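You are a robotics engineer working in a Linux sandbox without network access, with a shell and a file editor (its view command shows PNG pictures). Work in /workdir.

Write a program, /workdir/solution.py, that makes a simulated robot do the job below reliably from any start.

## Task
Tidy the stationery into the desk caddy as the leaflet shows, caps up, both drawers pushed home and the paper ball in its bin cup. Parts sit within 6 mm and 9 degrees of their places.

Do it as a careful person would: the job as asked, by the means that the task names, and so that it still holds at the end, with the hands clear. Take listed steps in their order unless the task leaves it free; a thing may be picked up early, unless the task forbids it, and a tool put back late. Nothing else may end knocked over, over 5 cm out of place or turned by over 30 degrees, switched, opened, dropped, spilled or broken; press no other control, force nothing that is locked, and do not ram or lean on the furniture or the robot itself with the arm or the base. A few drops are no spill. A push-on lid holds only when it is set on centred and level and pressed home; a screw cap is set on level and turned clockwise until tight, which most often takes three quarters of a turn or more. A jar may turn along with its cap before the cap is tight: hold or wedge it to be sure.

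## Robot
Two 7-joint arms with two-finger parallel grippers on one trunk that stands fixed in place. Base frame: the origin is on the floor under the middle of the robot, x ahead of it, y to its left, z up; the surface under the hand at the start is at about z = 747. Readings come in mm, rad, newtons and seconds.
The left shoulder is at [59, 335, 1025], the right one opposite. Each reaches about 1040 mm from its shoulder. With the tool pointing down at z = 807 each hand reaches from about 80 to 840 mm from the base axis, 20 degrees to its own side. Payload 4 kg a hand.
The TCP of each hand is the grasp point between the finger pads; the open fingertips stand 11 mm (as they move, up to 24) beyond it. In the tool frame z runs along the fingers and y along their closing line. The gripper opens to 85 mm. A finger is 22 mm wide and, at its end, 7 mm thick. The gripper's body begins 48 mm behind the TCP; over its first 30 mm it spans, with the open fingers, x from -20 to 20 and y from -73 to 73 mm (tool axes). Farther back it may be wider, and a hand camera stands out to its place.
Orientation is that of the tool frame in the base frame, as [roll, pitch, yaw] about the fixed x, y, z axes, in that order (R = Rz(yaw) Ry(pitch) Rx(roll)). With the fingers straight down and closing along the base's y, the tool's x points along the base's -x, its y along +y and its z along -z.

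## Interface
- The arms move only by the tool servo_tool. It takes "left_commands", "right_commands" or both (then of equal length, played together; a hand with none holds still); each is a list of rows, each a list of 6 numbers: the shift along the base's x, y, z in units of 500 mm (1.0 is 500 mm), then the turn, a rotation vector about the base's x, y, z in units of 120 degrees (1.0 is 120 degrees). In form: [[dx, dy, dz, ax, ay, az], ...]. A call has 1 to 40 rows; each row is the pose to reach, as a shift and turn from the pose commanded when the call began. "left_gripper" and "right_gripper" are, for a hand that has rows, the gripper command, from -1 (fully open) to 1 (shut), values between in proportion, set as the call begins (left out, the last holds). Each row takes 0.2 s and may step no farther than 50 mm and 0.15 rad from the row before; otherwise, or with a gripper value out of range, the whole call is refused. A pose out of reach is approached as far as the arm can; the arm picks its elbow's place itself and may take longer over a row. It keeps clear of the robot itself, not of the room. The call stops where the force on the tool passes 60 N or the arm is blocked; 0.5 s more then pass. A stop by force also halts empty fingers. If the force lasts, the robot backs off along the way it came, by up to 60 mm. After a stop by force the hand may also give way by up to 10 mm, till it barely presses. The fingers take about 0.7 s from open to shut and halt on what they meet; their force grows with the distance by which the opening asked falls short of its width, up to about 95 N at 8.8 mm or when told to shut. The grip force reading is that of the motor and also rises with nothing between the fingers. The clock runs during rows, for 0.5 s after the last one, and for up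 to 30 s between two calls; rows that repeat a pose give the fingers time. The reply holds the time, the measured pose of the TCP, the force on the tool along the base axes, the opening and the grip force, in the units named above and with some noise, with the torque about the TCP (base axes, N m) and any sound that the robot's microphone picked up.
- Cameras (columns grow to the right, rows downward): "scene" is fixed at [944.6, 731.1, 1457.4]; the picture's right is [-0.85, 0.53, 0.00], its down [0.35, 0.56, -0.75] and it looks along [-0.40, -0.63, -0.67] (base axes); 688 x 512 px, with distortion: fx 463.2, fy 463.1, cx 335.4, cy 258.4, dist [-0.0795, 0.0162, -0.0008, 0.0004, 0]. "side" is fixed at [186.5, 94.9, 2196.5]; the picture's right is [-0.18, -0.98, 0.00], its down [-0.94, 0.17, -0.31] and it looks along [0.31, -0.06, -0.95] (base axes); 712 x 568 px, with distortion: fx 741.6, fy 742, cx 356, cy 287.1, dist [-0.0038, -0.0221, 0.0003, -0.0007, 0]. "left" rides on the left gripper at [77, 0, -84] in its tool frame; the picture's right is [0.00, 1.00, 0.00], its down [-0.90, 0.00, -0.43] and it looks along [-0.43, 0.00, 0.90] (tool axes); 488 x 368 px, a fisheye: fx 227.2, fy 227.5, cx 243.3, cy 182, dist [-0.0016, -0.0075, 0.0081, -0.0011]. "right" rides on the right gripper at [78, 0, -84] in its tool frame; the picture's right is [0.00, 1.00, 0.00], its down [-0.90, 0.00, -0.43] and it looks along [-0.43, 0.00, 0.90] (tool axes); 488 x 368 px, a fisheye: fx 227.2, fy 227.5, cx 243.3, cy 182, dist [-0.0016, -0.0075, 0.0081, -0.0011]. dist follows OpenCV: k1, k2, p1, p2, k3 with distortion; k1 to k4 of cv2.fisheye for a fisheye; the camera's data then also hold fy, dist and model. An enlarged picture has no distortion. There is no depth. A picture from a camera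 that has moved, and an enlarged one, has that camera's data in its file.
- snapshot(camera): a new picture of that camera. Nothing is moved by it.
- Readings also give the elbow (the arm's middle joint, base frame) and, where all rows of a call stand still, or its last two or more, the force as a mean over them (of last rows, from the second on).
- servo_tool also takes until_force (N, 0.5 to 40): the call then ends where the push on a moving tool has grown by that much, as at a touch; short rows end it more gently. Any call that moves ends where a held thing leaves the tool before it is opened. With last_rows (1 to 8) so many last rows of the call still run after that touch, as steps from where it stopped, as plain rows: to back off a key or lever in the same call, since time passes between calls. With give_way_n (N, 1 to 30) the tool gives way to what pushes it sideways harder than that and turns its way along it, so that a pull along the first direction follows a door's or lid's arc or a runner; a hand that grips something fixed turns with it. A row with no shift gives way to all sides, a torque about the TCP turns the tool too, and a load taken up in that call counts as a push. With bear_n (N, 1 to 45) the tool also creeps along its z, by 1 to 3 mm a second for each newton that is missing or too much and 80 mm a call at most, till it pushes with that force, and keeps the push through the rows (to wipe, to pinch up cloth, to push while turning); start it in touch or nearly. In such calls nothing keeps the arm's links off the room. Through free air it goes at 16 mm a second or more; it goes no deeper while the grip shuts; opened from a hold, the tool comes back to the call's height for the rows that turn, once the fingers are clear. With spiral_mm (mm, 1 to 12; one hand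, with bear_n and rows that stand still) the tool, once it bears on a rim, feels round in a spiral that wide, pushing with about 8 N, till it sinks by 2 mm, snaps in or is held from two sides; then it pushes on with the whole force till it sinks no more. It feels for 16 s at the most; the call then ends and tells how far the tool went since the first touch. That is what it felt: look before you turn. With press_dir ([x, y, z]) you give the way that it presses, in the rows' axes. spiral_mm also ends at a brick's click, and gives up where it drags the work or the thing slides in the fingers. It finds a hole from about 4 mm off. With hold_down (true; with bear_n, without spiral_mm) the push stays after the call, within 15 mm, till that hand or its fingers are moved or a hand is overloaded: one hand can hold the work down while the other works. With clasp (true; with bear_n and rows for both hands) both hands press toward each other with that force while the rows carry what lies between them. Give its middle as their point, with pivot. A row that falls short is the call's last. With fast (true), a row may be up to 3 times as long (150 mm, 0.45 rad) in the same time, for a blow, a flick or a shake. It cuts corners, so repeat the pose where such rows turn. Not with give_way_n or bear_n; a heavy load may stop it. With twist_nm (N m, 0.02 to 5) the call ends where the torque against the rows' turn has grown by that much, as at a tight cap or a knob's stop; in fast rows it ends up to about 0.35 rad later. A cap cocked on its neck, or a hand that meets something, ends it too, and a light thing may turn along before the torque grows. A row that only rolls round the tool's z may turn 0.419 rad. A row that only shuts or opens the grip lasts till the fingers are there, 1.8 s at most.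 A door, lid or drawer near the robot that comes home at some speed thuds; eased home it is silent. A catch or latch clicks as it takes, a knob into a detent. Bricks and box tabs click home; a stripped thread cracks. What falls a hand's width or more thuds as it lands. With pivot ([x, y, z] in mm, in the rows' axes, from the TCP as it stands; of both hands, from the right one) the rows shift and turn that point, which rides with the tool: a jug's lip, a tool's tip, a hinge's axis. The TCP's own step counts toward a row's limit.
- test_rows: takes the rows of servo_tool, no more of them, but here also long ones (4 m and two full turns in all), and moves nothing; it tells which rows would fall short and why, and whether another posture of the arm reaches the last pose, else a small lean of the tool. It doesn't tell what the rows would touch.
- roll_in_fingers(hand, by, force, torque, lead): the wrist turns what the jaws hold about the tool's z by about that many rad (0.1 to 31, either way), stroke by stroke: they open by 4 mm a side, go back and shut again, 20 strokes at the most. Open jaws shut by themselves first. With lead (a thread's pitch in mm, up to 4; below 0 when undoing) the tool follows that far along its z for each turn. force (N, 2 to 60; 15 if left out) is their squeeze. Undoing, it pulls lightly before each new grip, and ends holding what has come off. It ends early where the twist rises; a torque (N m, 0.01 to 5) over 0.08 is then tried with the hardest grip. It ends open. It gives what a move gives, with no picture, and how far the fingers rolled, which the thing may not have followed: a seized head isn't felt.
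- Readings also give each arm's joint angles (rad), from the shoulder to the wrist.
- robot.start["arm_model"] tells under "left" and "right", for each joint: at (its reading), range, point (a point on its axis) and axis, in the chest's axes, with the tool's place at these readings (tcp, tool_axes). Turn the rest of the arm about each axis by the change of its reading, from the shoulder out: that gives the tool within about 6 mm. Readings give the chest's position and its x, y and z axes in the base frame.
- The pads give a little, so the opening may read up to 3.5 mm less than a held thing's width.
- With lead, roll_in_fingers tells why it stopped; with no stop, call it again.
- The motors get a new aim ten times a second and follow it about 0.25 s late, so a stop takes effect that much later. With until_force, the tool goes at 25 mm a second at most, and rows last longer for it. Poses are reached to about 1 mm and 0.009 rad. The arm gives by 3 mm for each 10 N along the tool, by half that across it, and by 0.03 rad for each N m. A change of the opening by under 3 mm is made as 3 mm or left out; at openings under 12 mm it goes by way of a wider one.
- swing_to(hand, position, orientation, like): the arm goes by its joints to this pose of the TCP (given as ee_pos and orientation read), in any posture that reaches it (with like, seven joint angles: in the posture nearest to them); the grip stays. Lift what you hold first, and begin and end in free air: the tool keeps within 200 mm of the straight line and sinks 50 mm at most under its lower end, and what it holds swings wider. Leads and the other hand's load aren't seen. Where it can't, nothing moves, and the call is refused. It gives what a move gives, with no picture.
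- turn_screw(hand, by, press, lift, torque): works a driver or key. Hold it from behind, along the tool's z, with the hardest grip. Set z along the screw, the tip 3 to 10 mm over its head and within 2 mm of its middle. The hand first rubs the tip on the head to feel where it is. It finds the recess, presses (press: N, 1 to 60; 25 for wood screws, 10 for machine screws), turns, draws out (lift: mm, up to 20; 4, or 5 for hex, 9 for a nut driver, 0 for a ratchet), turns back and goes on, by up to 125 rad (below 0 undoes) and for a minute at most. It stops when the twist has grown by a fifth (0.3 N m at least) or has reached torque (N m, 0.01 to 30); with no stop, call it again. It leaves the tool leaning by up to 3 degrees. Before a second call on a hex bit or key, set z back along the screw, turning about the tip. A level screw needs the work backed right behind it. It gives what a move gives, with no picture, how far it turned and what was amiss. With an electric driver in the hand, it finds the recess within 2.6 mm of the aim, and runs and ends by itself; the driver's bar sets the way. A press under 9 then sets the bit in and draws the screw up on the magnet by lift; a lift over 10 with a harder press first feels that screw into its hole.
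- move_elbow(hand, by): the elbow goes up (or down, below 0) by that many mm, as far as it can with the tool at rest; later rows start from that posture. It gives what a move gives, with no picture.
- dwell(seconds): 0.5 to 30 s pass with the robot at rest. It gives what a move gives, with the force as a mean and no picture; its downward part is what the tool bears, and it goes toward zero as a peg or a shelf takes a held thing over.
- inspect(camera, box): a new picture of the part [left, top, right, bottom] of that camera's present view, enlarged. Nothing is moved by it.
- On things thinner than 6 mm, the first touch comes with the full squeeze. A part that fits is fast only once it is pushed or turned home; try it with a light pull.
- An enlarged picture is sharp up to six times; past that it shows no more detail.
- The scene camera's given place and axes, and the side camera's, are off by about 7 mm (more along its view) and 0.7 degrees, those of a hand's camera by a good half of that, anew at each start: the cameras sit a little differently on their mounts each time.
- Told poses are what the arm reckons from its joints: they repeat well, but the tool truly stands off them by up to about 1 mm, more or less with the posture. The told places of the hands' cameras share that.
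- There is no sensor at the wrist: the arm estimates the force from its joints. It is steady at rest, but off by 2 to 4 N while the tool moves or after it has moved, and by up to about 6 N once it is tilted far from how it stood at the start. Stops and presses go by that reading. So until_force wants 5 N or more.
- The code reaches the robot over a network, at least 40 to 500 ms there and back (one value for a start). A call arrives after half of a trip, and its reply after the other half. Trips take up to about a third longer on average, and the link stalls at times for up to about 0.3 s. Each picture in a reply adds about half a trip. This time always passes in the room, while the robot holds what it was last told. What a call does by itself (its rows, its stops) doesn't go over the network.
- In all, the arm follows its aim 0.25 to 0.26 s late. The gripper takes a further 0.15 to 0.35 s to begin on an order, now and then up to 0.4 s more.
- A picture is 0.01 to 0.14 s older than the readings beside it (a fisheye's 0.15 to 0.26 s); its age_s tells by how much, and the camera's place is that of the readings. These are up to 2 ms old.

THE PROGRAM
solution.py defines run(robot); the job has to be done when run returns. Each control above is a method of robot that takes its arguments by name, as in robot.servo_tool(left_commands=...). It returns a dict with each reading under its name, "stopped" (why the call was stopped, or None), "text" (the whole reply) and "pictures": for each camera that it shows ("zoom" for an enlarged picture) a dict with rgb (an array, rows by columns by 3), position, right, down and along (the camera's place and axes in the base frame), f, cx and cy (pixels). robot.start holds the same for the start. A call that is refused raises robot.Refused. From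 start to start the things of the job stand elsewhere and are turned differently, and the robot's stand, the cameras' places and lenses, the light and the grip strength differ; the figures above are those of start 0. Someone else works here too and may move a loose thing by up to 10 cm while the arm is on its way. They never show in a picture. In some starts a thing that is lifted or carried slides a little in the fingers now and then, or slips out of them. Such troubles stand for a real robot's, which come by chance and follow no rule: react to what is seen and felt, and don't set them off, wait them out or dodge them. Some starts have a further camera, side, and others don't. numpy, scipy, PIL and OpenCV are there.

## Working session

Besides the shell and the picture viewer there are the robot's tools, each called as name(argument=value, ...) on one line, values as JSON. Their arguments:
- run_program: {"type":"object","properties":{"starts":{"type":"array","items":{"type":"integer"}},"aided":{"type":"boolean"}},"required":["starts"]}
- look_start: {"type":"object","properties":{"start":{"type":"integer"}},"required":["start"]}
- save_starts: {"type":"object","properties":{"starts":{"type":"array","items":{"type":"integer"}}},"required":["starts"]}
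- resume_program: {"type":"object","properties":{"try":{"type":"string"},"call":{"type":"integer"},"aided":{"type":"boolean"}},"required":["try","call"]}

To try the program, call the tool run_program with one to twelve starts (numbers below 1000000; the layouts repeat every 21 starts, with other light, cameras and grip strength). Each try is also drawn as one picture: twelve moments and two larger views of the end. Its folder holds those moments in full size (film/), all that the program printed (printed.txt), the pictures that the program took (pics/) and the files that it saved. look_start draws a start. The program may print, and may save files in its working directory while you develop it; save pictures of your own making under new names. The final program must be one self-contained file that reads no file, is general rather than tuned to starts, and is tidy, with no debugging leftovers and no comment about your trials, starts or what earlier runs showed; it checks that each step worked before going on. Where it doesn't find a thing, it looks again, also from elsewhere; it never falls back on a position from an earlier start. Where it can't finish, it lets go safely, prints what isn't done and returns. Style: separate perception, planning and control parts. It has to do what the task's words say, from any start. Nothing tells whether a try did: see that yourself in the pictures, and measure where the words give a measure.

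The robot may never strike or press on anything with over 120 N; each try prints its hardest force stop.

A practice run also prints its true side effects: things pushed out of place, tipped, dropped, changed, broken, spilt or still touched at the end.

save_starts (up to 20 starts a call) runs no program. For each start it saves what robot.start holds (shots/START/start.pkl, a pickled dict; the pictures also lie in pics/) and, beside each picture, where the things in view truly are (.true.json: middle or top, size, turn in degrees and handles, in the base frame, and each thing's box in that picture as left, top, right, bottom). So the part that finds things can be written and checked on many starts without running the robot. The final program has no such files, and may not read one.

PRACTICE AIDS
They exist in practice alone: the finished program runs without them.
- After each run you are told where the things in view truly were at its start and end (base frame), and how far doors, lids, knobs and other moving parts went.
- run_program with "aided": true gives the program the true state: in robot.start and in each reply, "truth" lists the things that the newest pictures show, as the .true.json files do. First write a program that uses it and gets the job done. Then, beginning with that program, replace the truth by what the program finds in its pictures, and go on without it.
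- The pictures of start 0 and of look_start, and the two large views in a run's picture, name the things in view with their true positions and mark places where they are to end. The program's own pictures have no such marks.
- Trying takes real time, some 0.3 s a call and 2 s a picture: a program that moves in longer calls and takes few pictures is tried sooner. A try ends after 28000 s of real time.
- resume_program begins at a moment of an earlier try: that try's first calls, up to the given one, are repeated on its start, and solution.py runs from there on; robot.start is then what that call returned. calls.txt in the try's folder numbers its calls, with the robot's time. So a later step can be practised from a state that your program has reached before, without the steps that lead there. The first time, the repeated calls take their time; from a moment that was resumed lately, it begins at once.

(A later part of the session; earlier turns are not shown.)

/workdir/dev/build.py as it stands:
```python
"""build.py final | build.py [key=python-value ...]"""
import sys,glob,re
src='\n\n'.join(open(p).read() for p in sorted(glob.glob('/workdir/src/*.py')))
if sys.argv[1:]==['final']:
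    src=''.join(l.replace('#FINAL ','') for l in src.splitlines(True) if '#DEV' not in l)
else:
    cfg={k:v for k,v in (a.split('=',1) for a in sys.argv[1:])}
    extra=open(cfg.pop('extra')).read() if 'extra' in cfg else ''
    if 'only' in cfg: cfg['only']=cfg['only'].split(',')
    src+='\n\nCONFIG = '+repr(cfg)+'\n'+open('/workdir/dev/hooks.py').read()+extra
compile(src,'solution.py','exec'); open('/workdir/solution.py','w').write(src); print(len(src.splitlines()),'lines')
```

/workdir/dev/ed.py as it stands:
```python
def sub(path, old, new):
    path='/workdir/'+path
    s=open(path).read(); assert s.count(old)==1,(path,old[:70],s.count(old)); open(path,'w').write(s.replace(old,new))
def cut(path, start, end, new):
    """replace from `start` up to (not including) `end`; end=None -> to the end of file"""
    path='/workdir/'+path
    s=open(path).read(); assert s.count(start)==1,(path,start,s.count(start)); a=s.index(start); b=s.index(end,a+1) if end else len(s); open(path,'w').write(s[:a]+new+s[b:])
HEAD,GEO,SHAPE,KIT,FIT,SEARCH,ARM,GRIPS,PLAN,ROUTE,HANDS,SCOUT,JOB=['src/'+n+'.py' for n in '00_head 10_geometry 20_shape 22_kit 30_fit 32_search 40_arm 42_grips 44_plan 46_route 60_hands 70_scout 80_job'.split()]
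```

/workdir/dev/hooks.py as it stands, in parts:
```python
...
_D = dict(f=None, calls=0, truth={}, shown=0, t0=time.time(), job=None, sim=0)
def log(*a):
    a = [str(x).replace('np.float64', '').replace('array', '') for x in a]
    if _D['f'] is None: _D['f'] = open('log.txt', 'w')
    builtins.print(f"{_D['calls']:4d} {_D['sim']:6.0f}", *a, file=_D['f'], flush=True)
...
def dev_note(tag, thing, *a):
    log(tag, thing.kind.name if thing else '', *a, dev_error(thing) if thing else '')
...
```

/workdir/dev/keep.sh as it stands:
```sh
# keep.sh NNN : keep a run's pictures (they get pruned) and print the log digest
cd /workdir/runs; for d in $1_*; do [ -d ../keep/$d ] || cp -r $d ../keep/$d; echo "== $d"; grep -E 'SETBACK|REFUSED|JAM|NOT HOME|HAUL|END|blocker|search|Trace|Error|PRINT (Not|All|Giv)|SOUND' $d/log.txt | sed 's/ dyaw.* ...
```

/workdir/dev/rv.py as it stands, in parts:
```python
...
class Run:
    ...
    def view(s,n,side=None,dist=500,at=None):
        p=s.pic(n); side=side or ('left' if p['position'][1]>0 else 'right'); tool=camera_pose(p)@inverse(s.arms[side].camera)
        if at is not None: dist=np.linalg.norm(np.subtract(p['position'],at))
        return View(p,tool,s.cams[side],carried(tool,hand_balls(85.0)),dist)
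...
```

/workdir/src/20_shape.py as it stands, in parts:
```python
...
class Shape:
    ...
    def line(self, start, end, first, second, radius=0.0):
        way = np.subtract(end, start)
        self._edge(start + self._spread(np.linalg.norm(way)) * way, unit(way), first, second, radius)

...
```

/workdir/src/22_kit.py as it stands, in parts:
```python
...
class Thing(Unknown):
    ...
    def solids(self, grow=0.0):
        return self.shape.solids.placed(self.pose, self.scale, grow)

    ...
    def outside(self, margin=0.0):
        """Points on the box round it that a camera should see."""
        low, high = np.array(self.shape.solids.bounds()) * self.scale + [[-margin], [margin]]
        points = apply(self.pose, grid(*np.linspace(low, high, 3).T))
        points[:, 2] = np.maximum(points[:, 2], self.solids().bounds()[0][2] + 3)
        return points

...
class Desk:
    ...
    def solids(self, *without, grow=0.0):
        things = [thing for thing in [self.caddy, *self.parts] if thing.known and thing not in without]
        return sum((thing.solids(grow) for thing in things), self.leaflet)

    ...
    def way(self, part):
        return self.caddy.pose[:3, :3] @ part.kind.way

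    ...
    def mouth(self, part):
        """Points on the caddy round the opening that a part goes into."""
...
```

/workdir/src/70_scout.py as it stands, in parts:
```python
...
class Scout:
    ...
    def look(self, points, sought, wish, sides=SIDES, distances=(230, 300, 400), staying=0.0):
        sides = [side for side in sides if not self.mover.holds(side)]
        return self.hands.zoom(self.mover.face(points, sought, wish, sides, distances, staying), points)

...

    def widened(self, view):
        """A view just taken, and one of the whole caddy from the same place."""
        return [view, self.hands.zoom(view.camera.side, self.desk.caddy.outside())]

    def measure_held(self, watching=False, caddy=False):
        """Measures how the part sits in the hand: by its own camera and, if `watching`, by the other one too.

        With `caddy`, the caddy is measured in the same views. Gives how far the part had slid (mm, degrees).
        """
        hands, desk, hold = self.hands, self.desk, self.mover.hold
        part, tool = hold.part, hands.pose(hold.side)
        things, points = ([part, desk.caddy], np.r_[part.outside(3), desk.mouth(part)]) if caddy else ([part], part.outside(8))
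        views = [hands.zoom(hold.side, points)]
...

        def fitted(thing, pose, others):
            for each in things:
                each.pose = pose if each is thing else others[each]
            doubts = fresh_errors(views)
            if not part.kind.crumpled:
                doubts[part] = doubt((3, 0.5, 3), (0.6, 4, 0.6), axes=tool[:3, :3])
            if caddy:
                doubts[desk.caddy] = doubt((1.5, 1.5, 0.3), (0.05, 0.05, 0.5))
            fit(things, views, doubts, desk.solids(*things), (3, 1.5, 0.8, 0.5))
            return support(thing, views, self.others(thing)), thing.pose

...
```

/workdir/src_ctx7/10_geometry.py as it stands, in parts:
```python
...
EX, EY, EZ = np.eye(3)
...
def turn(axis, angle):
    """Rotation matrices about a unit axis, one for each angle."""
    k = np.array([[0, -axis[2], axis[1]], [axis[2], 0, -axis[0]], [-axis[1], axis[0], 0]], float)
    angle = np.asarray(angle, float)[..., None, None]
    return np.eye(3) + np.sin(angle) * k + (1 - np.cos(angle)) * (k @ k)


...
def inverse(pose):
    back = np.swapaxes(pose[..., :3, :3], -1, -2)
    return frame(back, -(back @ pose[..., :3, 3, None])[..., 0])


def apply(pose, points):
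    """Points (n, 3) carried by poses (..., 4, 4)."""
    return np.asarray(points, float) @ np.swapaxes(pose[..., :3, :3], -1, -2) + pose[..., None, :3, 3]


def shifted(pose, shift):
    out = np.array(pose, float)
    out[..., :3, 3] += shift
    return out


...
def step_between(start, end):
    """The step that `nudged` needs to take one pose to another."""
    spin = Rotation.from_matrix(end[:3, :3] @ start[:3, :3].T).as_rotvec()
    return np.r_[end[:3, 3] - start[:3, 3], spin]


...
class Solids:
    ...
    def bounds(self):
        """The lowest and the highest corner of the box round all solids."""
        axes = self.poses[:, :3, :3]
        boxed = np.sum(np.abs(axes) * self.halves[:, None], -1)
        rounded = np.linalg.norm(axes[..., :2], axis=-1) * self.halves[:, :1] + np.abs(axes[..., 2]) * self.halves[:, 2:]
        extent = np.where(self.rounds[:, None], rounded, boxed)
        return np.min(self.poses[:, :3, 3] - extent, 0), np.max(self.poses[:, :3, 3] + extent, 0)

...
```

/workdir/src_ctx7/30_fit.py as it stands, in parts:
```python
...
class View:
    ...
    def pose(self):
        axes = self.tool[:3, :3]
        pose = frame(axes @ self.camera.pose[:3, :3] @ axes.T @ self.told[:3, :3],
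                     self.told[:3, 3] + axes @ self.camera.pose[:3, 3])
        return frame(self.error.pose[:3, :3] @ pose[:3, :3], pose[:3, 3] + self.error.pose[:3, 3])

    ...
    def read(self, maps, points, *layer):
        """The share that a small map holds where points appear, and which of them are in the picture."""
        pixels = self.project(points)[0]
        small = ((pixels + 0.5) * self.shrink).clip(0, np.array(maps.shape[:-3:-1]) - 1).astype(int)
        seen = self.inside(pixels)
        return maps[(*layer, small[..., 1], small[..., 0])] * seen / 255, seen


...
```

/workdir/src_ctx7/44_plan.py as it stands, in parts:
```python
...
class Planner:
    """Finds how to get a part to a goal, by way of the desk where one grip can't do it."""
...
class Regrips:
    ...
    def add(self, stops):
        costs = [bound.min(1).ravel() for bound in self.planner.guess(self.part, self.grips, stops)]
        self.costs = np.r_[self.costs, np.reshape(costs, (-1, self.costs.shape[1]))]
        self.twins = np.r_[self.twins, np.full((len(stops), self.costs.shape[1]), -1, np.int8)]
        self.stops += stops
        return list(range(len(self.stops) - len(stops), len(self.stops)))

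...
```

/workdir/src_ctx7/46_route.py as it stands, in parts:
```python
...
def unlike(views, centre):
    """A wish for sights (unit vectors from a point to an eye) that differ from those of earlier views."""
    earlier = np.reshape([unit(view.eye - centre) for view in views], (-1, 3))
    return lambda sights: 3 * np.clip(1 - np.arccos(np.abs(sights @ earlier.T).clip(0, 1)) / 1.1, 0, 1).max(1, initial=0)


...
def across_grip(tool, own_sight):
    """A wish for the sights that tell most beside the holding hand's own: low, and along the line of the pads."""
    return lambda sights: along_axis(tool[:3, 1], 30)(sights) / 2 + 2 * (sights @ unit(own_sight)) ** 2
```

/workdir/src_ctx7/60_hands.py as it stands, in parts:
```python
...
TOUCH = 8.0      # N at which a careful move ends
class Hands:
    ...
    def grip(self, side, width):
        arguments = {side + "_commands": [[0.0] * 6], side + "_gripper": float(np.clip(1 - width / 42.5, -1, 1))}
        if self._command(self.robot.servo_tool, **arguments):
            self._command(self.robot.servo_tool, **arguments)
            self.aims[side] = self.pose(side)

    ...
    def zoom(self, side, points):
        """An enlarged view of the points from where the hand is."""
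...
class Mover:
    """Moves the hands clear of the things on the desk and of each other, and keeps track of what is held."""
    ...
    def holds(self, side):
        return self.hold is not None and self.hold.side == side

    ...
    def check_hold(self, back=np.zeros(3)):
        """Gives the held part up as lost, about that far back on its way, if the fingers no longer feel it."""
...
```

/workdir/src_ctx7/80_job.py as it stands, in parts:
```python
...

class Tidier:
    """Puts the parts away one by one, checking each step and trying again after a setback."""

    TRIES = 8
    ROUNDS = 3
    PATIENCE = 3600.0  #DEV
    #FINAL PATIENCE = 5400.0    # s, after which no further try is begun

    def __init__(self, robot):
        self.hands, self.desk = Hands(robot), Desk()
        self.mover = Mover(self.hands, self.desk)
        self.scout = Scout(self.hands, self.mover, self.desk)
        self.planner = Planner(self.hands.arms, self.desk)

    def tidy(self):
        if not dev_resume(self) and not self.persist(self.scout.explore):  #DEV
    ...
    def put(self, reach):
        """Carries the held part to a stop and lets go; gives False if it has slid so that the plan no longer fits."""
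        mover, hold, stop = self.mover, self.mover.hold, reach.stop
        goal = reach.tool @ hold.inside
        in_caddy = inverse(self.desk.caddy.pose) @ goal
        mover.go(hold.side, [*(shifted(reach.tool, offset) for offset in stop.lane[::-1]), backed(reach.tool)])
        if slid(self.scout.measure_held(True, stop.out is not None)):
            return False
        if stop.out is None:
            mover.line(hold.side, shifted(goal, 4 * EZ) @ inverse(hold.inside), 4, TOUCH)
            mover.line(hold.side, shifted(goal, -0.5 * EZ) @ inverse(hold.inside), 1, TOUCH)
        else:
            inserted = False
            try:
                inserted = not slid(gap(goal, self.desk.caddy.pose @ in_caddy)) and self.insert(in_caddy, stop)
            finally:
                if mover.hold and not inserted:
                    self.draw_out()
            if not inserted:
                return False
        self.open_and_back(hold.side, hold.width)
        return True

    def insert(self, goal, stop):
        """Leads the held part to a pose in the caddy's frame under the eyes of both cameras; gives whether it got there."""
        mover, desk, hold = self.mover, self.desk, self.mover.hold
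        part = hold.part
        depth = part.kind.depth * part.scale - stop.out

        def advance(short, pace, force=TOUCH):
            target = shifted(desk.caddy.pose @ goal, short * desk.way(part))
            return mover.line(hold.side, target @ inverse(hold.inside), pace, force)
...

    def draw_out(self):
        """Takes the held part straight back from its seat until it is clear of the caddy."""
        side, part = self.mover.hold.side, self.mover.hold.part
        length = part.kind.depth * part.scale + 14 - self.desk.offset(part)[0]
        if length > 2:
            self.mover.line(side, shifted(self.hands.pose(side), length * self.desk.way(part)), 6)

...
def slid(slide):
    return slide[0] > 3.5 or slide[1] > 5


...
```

```bash
cd /workdir && cat src/00_head.py && cat > /tmp/e.py <<'EOF'
exec(open('/workdir/dev/ed.py').read())
cut(SCOUT, '    def measure_held(self, watching=False, caddy=False):', '        def fitted(thing, pose, others):', '''    def measure_held(self, watches=0, caddy=False):
        """Measures how the part sits in the hand, by its own camera and by so many views of the other one.

        With `caddy`, the caddy is measured in the same views. Gives how far the part had slid (mm, degrees).
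        """
        hands, desk, hold = self.hands, self.desk, self.mover.hold
        part, tool = hold.part, hands.pose(hold.side)
        things, points = ([part, desk.caddy], np.r_[part.outside(3), desk.mouth(part)]) if caddy else ([part], part.outside(8))
        views = self.widened(hands.zoom(hold.side, points), caddy)
        wish = across_grip(tool, views[0].eye - points.mean(0))
        for _ in range(watches):
            views += self.widened(self.look(points, [part], wish, staying=-0.4), caddy)
            wish = unlike(views[-1:], points.mean(0))

''')
cut(SCOUT, '    def widened(self, view):', '    def measure_held(', '''    def widened(self, view, wanted=True):
        """A view just taken and, if wanted, one of the whole caddy from the same place."""
        return [view, self.hands.zoom(view.camera.side, self.desk.caddy.outside())] if wanted else [view]

''')
sub(JOB, 'self.scout.measure_held(True, stop.out is not None)', 'self.scout.measure_held(1, stop.out is not None)')
cut(JOB, '    def insert(self, goal, stop):', '    def draw_out(self):', '''    def insert(self, place, stop):
        """Leads the held part to a pose in the caddy's frame, watched by both cameras; gives whether it got there."""
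        mover, desk, hold = self.mover, self.desk, self.mover.hold
        part = hold.part
        depth = part.kind.depth * part.scale - stop.out

        def goal():
            return desk.caddy.pose @ shifted(place, groping(self.jams[part], part.kind.way))

        def advance(short, pace, force=TOUCH):
            return mover.line(hold.side, shifted(goal(), short * desk.way(part)) @ inverse(hold.inside), pace, force)

        def watch(watches=1):
            """How far the part is short of its goal and beside its way, and whether it has slid."""
            slide = self.scout.measure_held(watches, True)
            miss = part.pose[:3, 3] - goal()[:3, 3]
            dev_note('miss', None, round(miss @ desk.way(part) - depth, 1), step_between(goal(), part.pose) * [1, 1, 1, 57, 57, 57])  #DEV
            return miss @ desk.way(part), np.linalg.norm(np.cross(miss, desk.way(part))), slid(slide)

        if part.kind.slides:
            advance(depth + 14, 5)
            watch()
        for _ in range(5):
            advance(depth + 3, 4)
            _, beside, has_slid = watch(2 if self.jams[part] else 1)
            if has_slid:
                return False
            if beside > 0.4 * max(part.kind.leeway, 4):
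                continue
            advance(max(depth - 7, 0), 1.5)
            short = watch()[0]
            dev_note('entered' if short < depth - 3 else 'JAM', None, round(short - depth, 1))  #DEV
            if short < depth - 3:
                if short > 5:
                    advance(4, 4)
                advance(-0.5, 1)
                return depth < 15 or watch()[0] < max(part.kind.leeway, 4, depth - 35)
            advance(depth + 5, 5, None)
            self.jams[part] += 1
        return False

''')
sub(JOB, '''class Tidier:
''', '''def groping(jams, way):
    """How far to aim beside a seat after so many jams at its mouth: in a spiral round the way in."""
    count = max(jams - 1, 0) % 10
    return 0.75 * np.sqrt(count) * turn(way, 2.4 * count) @ EX


class Tidier:
''')
sub(JOB, '''        self.planner = Planner(self.hands.arms, self.desk)
''', '''        self.planner = Planner(self.hands.arms, self.desk)
        self.jams = dict.fromkeys(self.desk.parts, 0)
''')
EOF
python3 /tmp/e.py && python3 dev/build.py "only=grey drawer" state=/workdir/keep/027_start84/state0127.pkl; sed -n 125,131p runs/027_start84/calls.txt | cut -c1-100
```

```text
"""Tidies the stationery into the desk caddy as its leaflet shows."""
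import itertools
from contextlib import contextmanager, suppress
from dataclasses import dataclass, field
from functools import cached_property

import cv2
import numpy as np
from scipy import ndimage
from scipy.sparse.csgraph import dijkstra
from scipy.spatial.transform import Rotation


class Setback(Exception):
    """A step didn't go as planned."""


class Refusal(Setback):
    """The robot declined a move, and nothing moved."""
2903 lines
125 271.5 s dwell
126 271.7 s inspect
127 272.2 s inspect
128 274.2 s swing_to
129 275.4 s dwell
130 275.6 s inspect
131 278.9 s swing_to
```

resume_program(try="027_start84", call=127, aided=true)

```text
start 84: the program ran to its end; ended at 300 s after 8 calls; force stops 0; side effects: none; picture: runs/028_start84/film.png
truly, at the start (base frame, mm): desk caddy middle [715.0, -39.0, 794.0], turned -82.0 degrees; pocket punch middle [471.0, 182.0, 764.0], turned -16.0 degrees; pocket stapler middle [440.0, 316.0, 761.0], turned 23.0 degrees; memo block middle [831.0, 6.0, 782.0], turned -30.0 degrees; paste stick middle [737.0, -209.0, 793.0], turned -130.0 degrees; correction fluid middle [587.0, 103.0, 782.0], turned -170.0 degrees; board marker middle [554.0, -330.0, 756.0], turned -68.0 degrees; board marker middle [591.0, -395.0, 756.0], turned 109.0 degrees; sticky tape middle [514.0, 67.0, 755.0], turned 173.0 degrees; staple box middle [640.0, 423.0, 757.0], turned -152.0 degrees; clip drawer middle [684.0, 238.0, 764.0], turned 42.0 degrees; clip drawer middle [519.0, -55.0, 764.0], turned -141.0 degrees; paper ball middle [671.0, -244.0, 763.0], turned -83.0 degrees; desk caddy leaflet middle [850.0, 360.0, 884.0], turned -79.0 degrees
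truly, at the end (base frame, mm): desk caddy middle [715.0, -39.0, 794.0], turned -82.0 degrees; pocket punch middle [471.0, 182.0, 764.0], turned -16.0 degrees; pocket stapler middle [440.0, 316.0, 761.0], turned 23.0 degrees; memo block middle [831.0, 6.0, 782.0], turned -30.0 degrees; paste stick middle [737.0, -209.0, 793.0], turned -130.0 degrees; correction fluid middle [587.0, 103.0, 782.0], turned -170.0 degrees; board marker middle [554.0, -330.0, 756.0], turned -68.0 degrees; board marker middle [591.0, -395.0, 756.0], turned 109.0 degrees; sticky tape middle [514.0, 67.0, 755.0], turned 173.0 degrees; staple box middle [640.0, 423.0, 757.0], turned -152.0 degrees; clip drawer middle [684.0, 238.0, 764.0], turned 42.0 degrees; clip drawer middle [519.0, -55.0, 764.0], turned -141.0 degrees; paper ball middle [671.0, -244.0, 763.0], turned -83.0 degrees
truly, parts that move: end desk cable flap turns from 0 (shut) to 95 (open) degrees: 9.4 at the start, 9.4 to 9.4 on the way, 9.4 at the end
cout.explore):  #DEV
           ~~~~~~~~~~^^^^^^
  File "solution.py", line 2888, in dev_resume
    d.level, d.ground, d.leaflet = st['level'], st['ground'], Solids(*st['leaflet']); d.fence([type('T', (), dict(middle=g)) for g in st['ground']])
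                                                                                      ~~~~~~~^^^^^^^^^^^^^^^^^^^^^^^^^^^^^^^^^^^^^^^^^^^^^^^^^^^^^^^
  File "solution.py", line 734, in fence
    places = (middles - board[:3, 3]) @ rightward
              ~~~~~~~~^~~~~~~~~~~~~~
ValueError: operands could not be broadcast together with shapes (13,2) (3,)
```

```bash
cd /workdir && sed -i "s/dict(middle=g)) for g in st\['ground'\]/dict(middle=np.r_[g, d.level])) for g in st['ground']/" dev/hooks.py && grep -n "middle=" dev/*.py | cut -c1-160; python3 dev/build.py "only=grey drawer" state=/workdir/keep/027_start84/state0127.pkl
```

```text
dev/hooks.py:74:    d.level, d.ground, d.leaflet = st['level'], st['ground'], Solids(*st['leaflet']); d.fence([type('T', (), dict(middle=np.r_[g, d.level])) for
2903 lines
```

resume_program(try="027_start84", call=127, aided=true)

```text
start 84: the program ran to its end; ended at 531 s after 221 calls; force stops 0; side effects: none; picture: runs/029_start84/film.png
truly, at the start (base frame, mm): desk caddy middle [715.0, -39.0, 794.0], turned -82.0 degrees; pocket punch middle [471.0, 182.0, 764.0], turned -16.0 degrees; pocket stapler middle [440.0, 316.0, 761.0], turned 23.0 degrees; memo block middle [831.0, 6.0, 782.0], turned -30.0 degrees; paste stick middle [737.0, -209.0, 793.0], turned -130.0 degrees; correction fluid middle [587.0, 103.0, 782.0], turned -170.0 degrees; board marker middle [554.0, -330.0, 756.0], turned -68.0 degrees; board marker middle [591.0, -395.0, 756.0], turned 109.0 degrees; sticky tape middle [514.0, 67.0, 755.0], turned 173.0 degrees; staple box middle [640.0, 423.0, 757.0], turned -152.0 degrees; clip drawer middle [684.0, 238.0, 764.0], turned 42.0 degrees; clip drawer middle [519.0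, -55.0, 764.0], turned -141.0 degrees; paper ball middle [671.0, -244.0, 763.0], turned -83.0 degrees; desk caddy leaflet middle [850.0, 360.0, 884.0], turned -79.0 degrees
truly, at the end (base frame, mm): desk caddy middle [740.0, -37.0, 794.0], turned -90.0 degrees; pocket punch middle [471.0, 182.0, 764.0], turned -16.0 degrees; pocket stapler middle [440.0, 316.0, 761.0], turned 23.0 degrees; memo block middle [846.0, 5.0, 782.0], turned -30.0 degrees; paste stick middle [737.0, -209.0, 793.0], turned -130.0 degrees; correction fluid middle [587.0, 103.0, 782.0], turned -170.0 degrees; board marker middle [554.0, -330.0, 756.0], turned -68.0 degrees; board marker middle [591.0, -395.0, 756.0], turned 109.0 degrees; sticky tape middle [514.0, 67.0, 755.0], turned 173.0 degrees; staple box middle [640.0, 423.0, 757.0], turned -152.0 degrees; clip drawer middle [712.0, 32.0, 769.0], turned -89.0 degrees; clip drawer middle [519.0, -55.0, 764.0], turned -141.0 degrees; paper ball middle [671.0, -244.0, 763.0], turned -83.0 degrees
truly, parts that move: end desk cable flap turns from 0 (shut) to 95 (open) degrees: 9.4 at the start, 9.4 to 9.4 on the way, 9.4 at the end
```

```bash
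cd /workdir && sh dev/keep.sh 029; grep -E "held|miss|JAM|entered|DONE" keep/029_start84/log.txt | cut -c1-150; ls keep/029_start84/*held*
```

```text
== 029_start84
 185    344 JAM  0.0 
 200    356 JAM  0.2 
 215    368 JAM  0.4 
 238    385 JAM  -0.6 
 276    418 JAM  -0.4 
 348    530 PRINT Not done: black drawer, staple box, tape, punch, memo block, paste stick, correction fluid, stapler, paper ball, orange marker, gree
 348    530 END 174 MB rt 279 cpu 29
 155    308 held grey drawer 0.6 [-0.81  0.15 -0.82 -0.23 -0.43 -0.48] False | err [-0.95  0.78 -1.9 ] dyaw 0 tilt 0
 167    328 held grey drawer 0.66 [-0.37 -0.01  0.85 -0.24 -0.44 -0.1 ] 0.59 | err [ 0.53  0.85 -0.46] dyaw 0 tilt 1
 173    332 held grey drawer 0.66 [-0.31 -0.56 -0.25  0.01  0.29  0.01] 0.59 | err [ 0.02  1.46 -0.83] dyaw -0 tilt 0
 173    332 miss  14.2 [-63.88  -8.42   0.63  -0.18   0.19  -0.09] 
 179    338 held grey drawer 0.66 [ 0.51  0.03  0.44 -0.11 -0.42  0.05] 0.57 | err [ 0.28  0.71 -1.24] dyaw -0 tilt 0
 179    338 miss  2.9 [-52.6   -7.48   0.16  -0.28  -0.17   0.04] 
 185    344 held grey drawer 0.65 [ 0.11  0.16 -0.38  0.    0.04  0.08] 0.58 | err [-0.39  1.42 -0.91] dyaw -0 tilt 0
 185    344 miss  0.0 [-49.74  -7.61  -0.77  -0.24  -0.14   1.47] 
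 185    344 JAM  0.0 
 194    350 held grey drawer 0.68 [-0.04 -0.35  0.45 -0.17 -0.21 -0.17] 0.63 | err [ 0.16  1.35 -1.19] dyaw 0 tilt 1
 194    350 miss  3.7 [-53.53  -6.86   0.08   0.09  -0.24   0.47] 
 200    356 held grey drawer 0.66 [-0.39  0.45 -0.24  0.12  0.35  0.09] 0.57 | err [ 0.11  0.74 -0.31] dyaw -0 tilt 1
 200    356 miss  0.2 [-50.05  -6.3   -0.24   0.24   0.04   1.39] 
 200    356 JAM  0.2 
 209    362 held grey drawer 0.69 [ 0.29 -0.3  -0.03 -0.08 -0.27  0.03] 0.62 | err [ 0.06  1.25 -0.88] dyaw -0 tilt 1
 209    362 miss  3.4 [-53.37  -5.28   0.8    0.2   -0.14   0.43] 
 215    368 held grey drawer 0.67 [-0.36  0.17  0.31  0.16  0.24  0.05] 0.57 | err [ 0.41  1.16 -0.76] dyaw -0 tilt 1
 215    368 miss  0.4 [-50.41  -5.07  -0.13   0.33   0.09   1.01] 
 215    368 JAM  0.4 
 224    374 held grey drawer 0.7 [ 0.15 -0.33 -0.26 -0.23 -0.1   0.09] 0.62 | err [-0.26  0.57 -0.97] dyaw -0 tilt 0
 224    374 miss  3.1 [-53.15  -4.3    0.47  -0.17   0.07   0.3 ] 
 232    379 held grey drawer 0.71 [ 0.16 -0.51 -0.2   0.01  0.01 -0.02] 0.63 | err [ 0.62  0.97 -1.17] dyaw 0 tilt 0
 232    379 miss  3.0 [-53.18  -3.04   0.41  -0.17   0.08  -0.16] 
 238    385 held grey drawer 0.67 [ 0.72  1.16  0.19  0.21 -0.07 -0.06] 0.58 | err [ 0.81  1.63 -1.3 ] dyaw 0 tilt 0
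 238    385 miss  -0.6 [-49.64  -2.36  -0.19   0.1    0.08   1.46] 
 238    385 JAM  -0.6 
 248    397 held grey drawer 0.64 [-0.6   0.02  0.51  0.16  0.34 -0.1 ] 0.6 | err [ 0.16  1.41 -0.88] dyaw 0 tilt 0
 254    402 held grey drawer 0.65 [-0.22 -0.08 -0.71 -0.03 -0.09  0.18] 0.6 | err [ 0.11  1.22 -1.23] dyaw -0 tilt 0
 254    402 miss  13.8 [-63.99  -0.26  -0.03  -0.06  -0.09  -0.1 ] 
 262    407 held grey drawer 0.71 [ 0.6  -0.58  0.52 -0.24 -0.2  -0.03] 0.63 | err [ 0.15  1.06 -0.7 ] dyaw -0 tilt 0
 262    407 miss  2.6 [-52.78  -2.94   0.65  -0.33  -0.28   0.03] 
 270    412 held grey drawer 0.7 [-0.4   0.2  -0.7   0.11  0.09 -0.03] 0.63 | err [ 0.19  1.37 -1.06] dyaw -0 tilt 0
 270    412 miss  2.6 [-52.83  -0.52   0.39  -0.08   0.2   -0.  ] 
 276    418 held grey drawer 0.68 [ 1.02 -0.16  1.07 -0.03 -0.3   0.05] 0.58 | err [ 0.82  1.39 -0.99] dyaw -0 tilt 0
 276    418 miss  -0.4 [-49.81  -1.96   0.22   0.01  -0.12   1.47] 
 276    418 JAM  -0.4 
 285    424 held grey drawer 0.69 [-1.34 -0.37 -0.69 -0.06  0.08 -0.08] 0.64 | err [-0.3   1.52 -0.71] dyaw 0 tilt 0
 285    424 miss  4.3 [-54.49   0.12  -0.06  -0.     0.03   0.23] 
 291    430 held grey drawer 0.73 [ 0.61  0.42 -0.14  0.06  0.3   0.01] 0.59 | err [ 0.58  1.45 -0.85] dyaw -0 tilt 1
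 291    430 miss  -8.5 [-41.74   1.72   0.13  -0.03   0.35  -0.71] 
 291    430 entered  -8.5 
 298    439 held grey drawer 0.67 [-0.07  0.08 -0.13  0.22  0.21  0.25] 0.59 | err [ 0.76  0.85 -1.72] dyaw -0 tilt 0
 298    439 miss  -50.2 [ 0.01 -1.87 -0.1   0.08  0.29 -0.35] 
 321    486 DONE grey drawer [0.7 0.3 0.9] | err [-0.1   0.25 -0.75] dyaw -0 tilt 0
keep/029_start84/v0155_held.jpg
keep/029_start84/v0167_held.jpg
keep/029_start84/v0173_held.jpg
keep/029_start84/v0179_held.jpg
keep/029_start84/v0185_held.jpg
keep/029_start84/v0194_held.jpg
keep/029_start84/v0200_held.jpg
keep/029_start84/v0209_held.jpg
keep/029_start84/v0215_held.jpg
keep/029_start84/v0224_held.jpg
keep/029_start84/v0232_held.jpg
keep/029_start84/v0238_held.jpg
keep/029_start84/v0248_held.jpg
keep/029_start84/v0254_held.jpg
keep/029_start84/v0262_held.jpg
keep/029_start84/v0270_held.jpg
keep/029_start84/v0276_held.jpg
keep/029_start84/v0285_held.jpg
keep/029_start84/v0291_held.jpg
keep/029_start84/v0298_held.jpg
```

```bash
cd /workdir && python3 -c "
import cv2; im=cv2.imread('keep/029_start84/v0209_held.jpg'); cv2.imwrite('my/a.png',im)"; cat dev/rv.py
```

```text
"""views rebuilt from a run's pics"""
exec(open('/workdir/dev/sv.py').read())
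import json,re,os
RUNS=sorted(d for d in glob.glob('/workdir/keep/0*') if glob.glob(d+'/state0*'))
class Run:
    def __init__(s,d):
        s.d=d=glob.glob('/workdir/keep/'+os.path.basename(d)+'*')[0]; s.n=int(d.split('start')[1]); s.st=st=pickle.load(open(sorted(glob.glob(d+'/state*'))[0],'rb'))
        s.cams={h:Camera(h) for h in SIDES}
        for h,c in s.cams.items(): c.pose,c.white=st['cams'][h]
        s.nums=sorted(int(os.path.basename(f).split('_')[0]) for f in glob.glob(d+'/pics/*_zoom.png'))
        s.leaflet=Solids(*st['leaflet']); s.level=st['level']; s.scale=st['things'][0][1]
        s.arms={h:Arm(h,dict(st['start'],pictures=st['pictures'])) for h in SIDES}
        T=[]
        for f in glob.glob(f'/workdir/shots/{s.n%21}/pics/*.true.json'):
            j=json.load(open(f)); j=j if isinstance(j,list) else j['things']
            T+=[t for t in j if not any(u['name']==t['name'] and u['centre']==t['centre'] for u in T)]
        s.true,s.Z,s.s=true_things(T)
    def pic(s,n):
        p=json.load(open(f'{s.d}/pics/{n:03d}_zoom.json')); p['rgb']=cv2.imread(f'{s.d}/pics/{n:03d}_zoom.png')[:,:,::-1].copy(); return p
    def view(s,n,side=None,dist=500,at=None):
        p=s.pic(n); side=side or ('left' if p['position'][1]>0 else 'right'); tool=camera_pose(p)@inverse(s.arms[side].camera)
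        if at is not None: dist=np.linalg.norm(np.subtract(p['position'],at))
        return View(p,tool,s.cams[side],carried(tool,hand_balls(85.0)),dist)
    def tiles(s): return [s.view(n,SIDES[i>=6]) for i,n in enumerate(s.nums[:12])]
    def num(s,call):
        """picture number of the inspect at (about) that call of log.txt"""
        ins=[int(l.split()[0]) for l in open(s.d+'/calls.txt') if 'inspect' in l]
        sim=[float(l.split()[1]) for l in open(s.d+'/calls.txt') if 'inspect' in l]
        t=[float(l.split()[1]) for l in open(s.d+'/log.txt') if l[:4].strip()==str(call)][0]
        k=min(range(len(ins)),key=lambda i:abs(sim[i]-t-0.5)+0.3*abs(ins[i]-call)); return s.nums[k]
```

View /workdir/my/a.png

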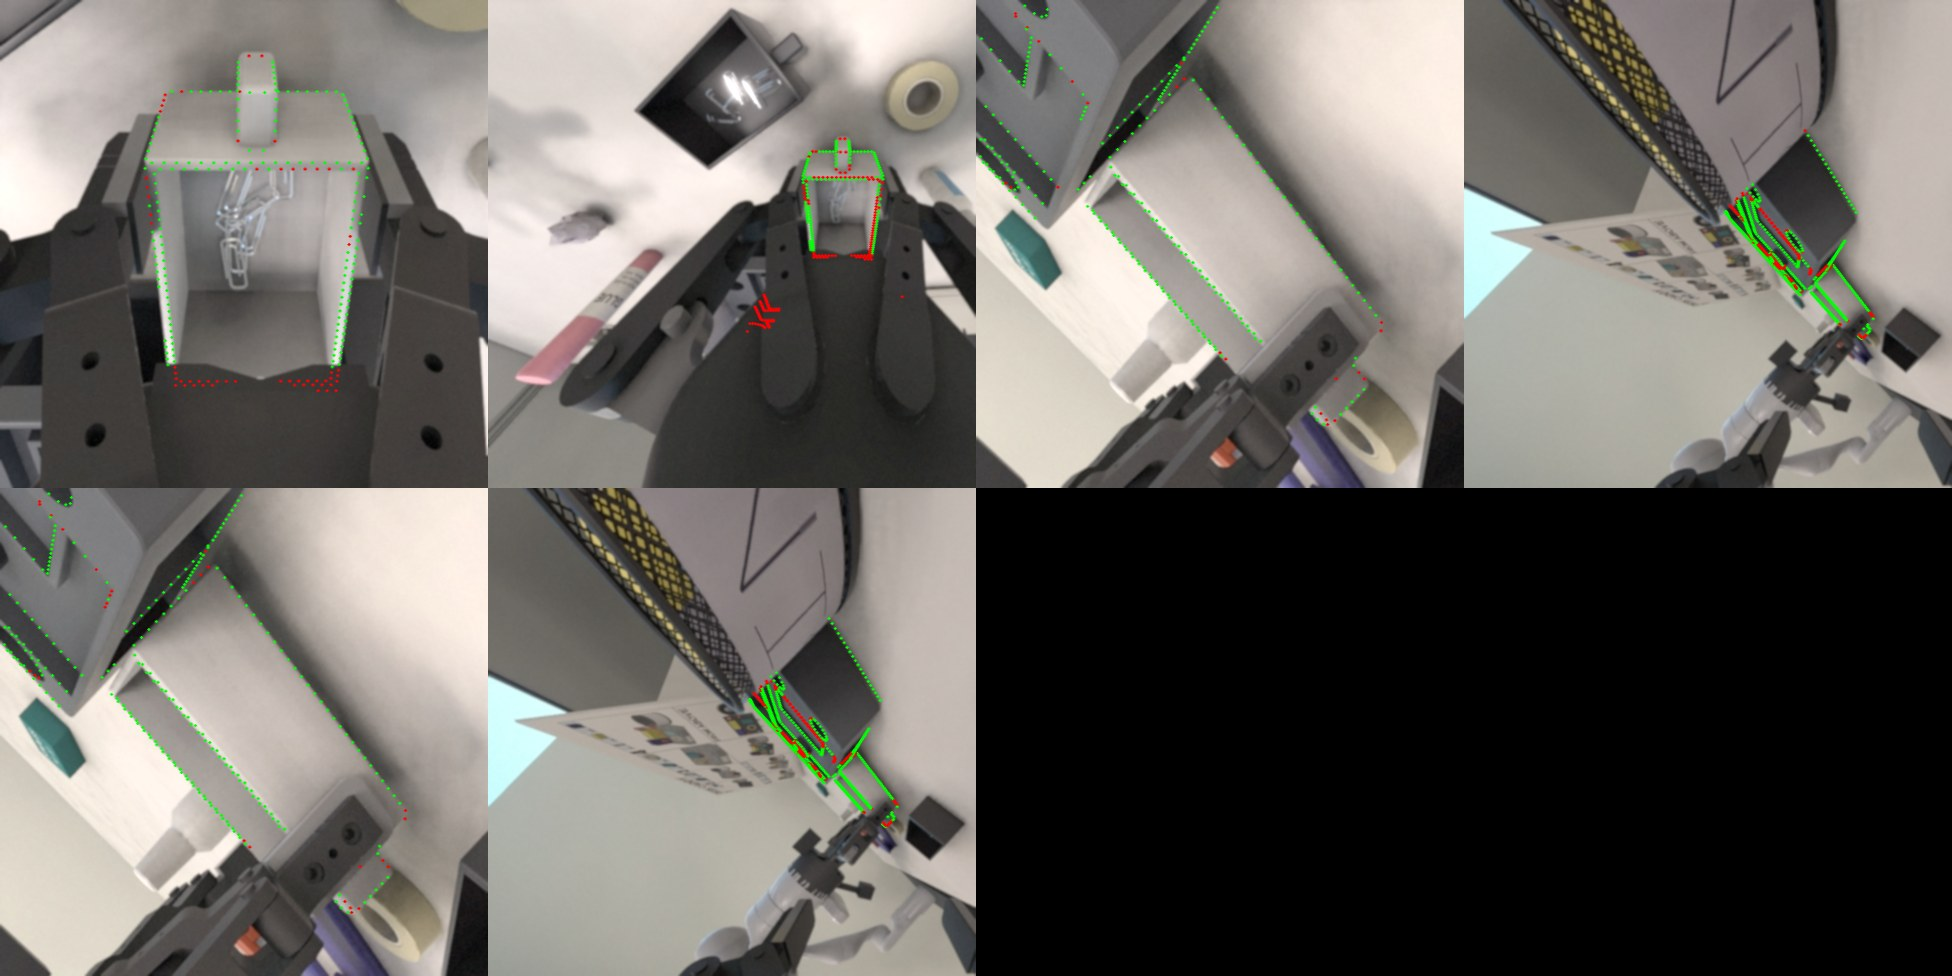

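```bash
cd /workdir && cat > /tmp/e.py <<'EOF'
exec(open('/workdir/dev/ed.py').read())
sub(SCOUT, '''        wish = across_grip(tool, views[0].eye - points.mean(0))
        for _ in range(watches):
            views += self.widened(self.look(points, [part], wish, staying=-0.4), caddy)
            wish = unlike(views[-1:], points.mean(0))
''', '''        wish, staying = across_grip(tool, views[0].eye - points.mean(0)), -0.4
        for _ in range(watches):
            views += self.widened(self.look(points, [part], wish, staying=staying), caddy)
            wish, staying = unlike(views[-1:], points.mean(0)), 9
''')
EOF
python3 /tmp/e.py && python3 dev/build.py "only=grey drawer" state=/workdir/keep/027_start84/state0127.pkl
```

```text
2903 lines
```

resume_program(try="027_start84", call=127, aided=true)

```text
start 84: the program ran to its end; ended at 482 s after 149 calls; force stops 0; side effects: none; picture: runs/030_start84/film.png
truly, at the start (base frame, mm): desk caddy middle [715.0, -39.0, 794.0], turned -82.0 degrees; pocket punch middle [471.0, 182.0, 764.0], turned -16.0 degrees; pocket stapler middle [440.0, 316.0, 761.0], turned 23.0 degrees; memo block middle [831.0, 6.0, 782.0], turned -30.0 degrees; paste stick middle [737.0, -209.0, 793.0], turned -130.0 degrees; correction fluid middle [587.0, 103.0, 782.0], turned -170.0 degrees; board marker middle [554.0, -330.0, 756.0], turned -68.0 degrees; board marker middle [591.0, -395.0, 756.0], turned 109.0 degrees; sticky tape middle [514.0, 67.0, 755.0], turned 173.0 degrees; staple box middle [640.0, 423.0, 757.0], turned -152.0 degrees; clip drawer middle [684.0, 238.0, 764.0], turned 42.0 degrees; clip drawer middle [519.0, -55.0, 764.0], turned -141.0 degrees; paper ball middle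 [671.0, -244.0, 763.0], turned -83.0 degrees; desk caddy leaflet middle [850.0, 360.0, 884.0], turned -79.0 degrees
truly, at the end (base frame, mm): desk caddy middle [720.0, -37.0, 794.0], turned -84.0 degrees; pocket punch middle [471.0, 182.0, 764.0], turned -16.0 degrees; pocket stapler middle [440.0, 316.0, 761.0], turned 23.0 degrees; memo block middle [831.0, 6.0, 782.0], turned -30.0 degrees; paste stick middle [737.0, -209.0, 793.0], turned -130.0 degrees; correction fluid middle [587.0, 103.0, 782.0], turned -170.0 degrees; board marker middle [554.0, -330.0, 756.0], turned -68.0 degrees; board marker middle [591.0, -395.0, 756.0], turned 109.0 degrees; sticky tape middle [514.0, 67.0, 755.0], turned 173.0 degrees; staple box middle [640.0, 423.0, 757.0], turned -152.0 degrees; clip drawer middle [685.0, 30.0, 769.0], turned -85.0 degrees; clip drawer middle [519.0, -55.0, 764.0], turned -141.0 degrees; paper ball middle [671.0, -244.0, 763.0], turned -83.0 degrees
truly, parts that move: end desk cable flap turns from 0 (shut) to 95 (open) degrees: 9.4 at the start, 9.4 to 9.4 on the way, 9.4 at the end
```

```bash
cd /workdir && sh dev/keep.sh 030; grep -E "held|miss|JAM|entered|DONE" keep/030_start84/log.txt | cut -c1-150
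```

```text
== 030_start84
 185    345 JAM  0.0 
 276    482 PRINT Not done: black drawer, staple box, tape, punch, memo block, paste stick, correction fluid, stapler, paper ball, orange marker, gree
 276    482 END 165 MB rt 196 cpu 15
 155    309 held grey drawer 0.62 [-0.58 -0.18 -1.26 -0.35 -0.47  0.03] False | err [-0.58  0.23 -1.96] dyaw -0 tilt 0
 167    330 held grey drawer 0.65 [-0.16 -0.02  1.5  -0.16 -0.69 -0.07] 0.59 | err [ 0.56  1.66 -0.78] dyaw -0 tilt 1
 173    334 held grey drawer 0.65 [-0.21  0.03 -0.12 -0.09  0.33  0.01] 0.58 | err [ 0.05  1.31 -0.42] dyaw -0 tilt 0
 173    334 miss  14.2 [-63.9   -8.43  -0.04  -0.07   0.35   0.17] 
 179    339 held grey drawer 0.66 [ 0.2  -0.11  0.36  0.04 -0.44 -0.01] 0.56 | err [ 0.26  0.72 -0.64] dyaw -0 tilt 1
 179    339 miss  2.7 [-52.3   -7.87   0.77   0.06  -0.72   0.28] 
 185    345 held grey drawer 0.66 [ 0.05 -0.03 -0.47 -0.09  0.11  0.07] 0.56 | err [-0.11  1.6  -0.68] dyaw -0 tilt 0
 185    345 miss  0.0 [-49.68  -7.85  -0.69  -0.09   0.04   1.83] 
 185    345 JAM  0.0 
 198    362 held grey drawer 0.69 [-0.09 -0.11  0.71  0.1  -0.04 -0.14] 0.66 | err [-0.01  1.11 -0.79] dyaw -0 tilt 0
 198    362 miss  4.1 [-53.59  -9.72   1.81  -0.03   0.13  -0.35] 
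 213    383 held grey drawer 0.68 [-0.09 -0.52 -0.02 -0.05  0.04  0.07] 0.69 | err [ 0.61  0.78 -0.09] dyaw 0 tilt 0
 213    383 miss  3.4 [-53.23  -6.12  -0.32  -0.21   0.2    0.11] 
 222    396 held grey drawer 0.71 [ 0.52  0.13 -0.46 -0.05  0.11 -0.04] 0.59 | err [ 0.5   1.25 -0.77] dyaw 0 tilt 1
 222    396 miss  -7.0 [-42.72  -6.68   0.81   0.1    0.2    0.12] 
 222    396 entered  -7.0 
 229    404 held grey drawer 0.69 [-0.44  0.69 -0.45  0.28  0.36  0.02] 0.63 | err [ 1.    1.29 -1.57] dyaw 0 tilt 1
 229    404 miss  -50.7 [ 0.47 -0.39 -0.22  0.25  0.43  0.66] 
 252    445 DONE grey drawer [0.4 1.  0.1] | err [ 0.78  1.21 -0.64] dyaw 1 tilt 0
```

```bash
cd /workdir && cat > dev/x_drop.py <<'EOF'

# practice only: let parts fall over the caddy to try the recovery
_R = dict(rng=None, dropped=set(), chosen={})
Tidier.TRIES, Tidier.ROUNDS, Tidier.PATIENCE = 5, 1, 3400.0
_old_move = Mover._move
def _drop_move(self, move, side, *a):
    stopped = _old_move(self, move, side, *a)
    if _R['rng'] is None: _R['rng'] = np.random.default_rng(int(_D['start']['pictures']['left']['rgb'].sum()))
    rng = _R['rng']
    if self.holds(side):
        part = self.hold.part
        want = _R['chosen'].setdefault(part, rng.random() < (0.15 if part.kind.slides else 0.55))
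        local = apply(inverse(self.desk.caddy.pose), [part.middle])[0]
        over = -110 < local[0] < 180 and -130 < local[1] < 90
        if want and over and part not in _R['dropped'] and rng.random() < 0.6:
            _R['dropped'].add(part)
            log('DROP', part.kind.name, local.round(), 'bottom', round(part.solids().bounds()[0][2] - self.desk.level))
            self.hands.grip(side, self.hold.width + 12)
            self.check_hold()
    return stopped
Mover._move = _drop_move
EOF
sed -i "s/'SETBACK|REFUSED/'DROP|SETBACK|REFUSED/" dev/keep.sh; python3 dev/build.py save=1 extra=dev/x_drop.py
```

```text
2924 lines
```

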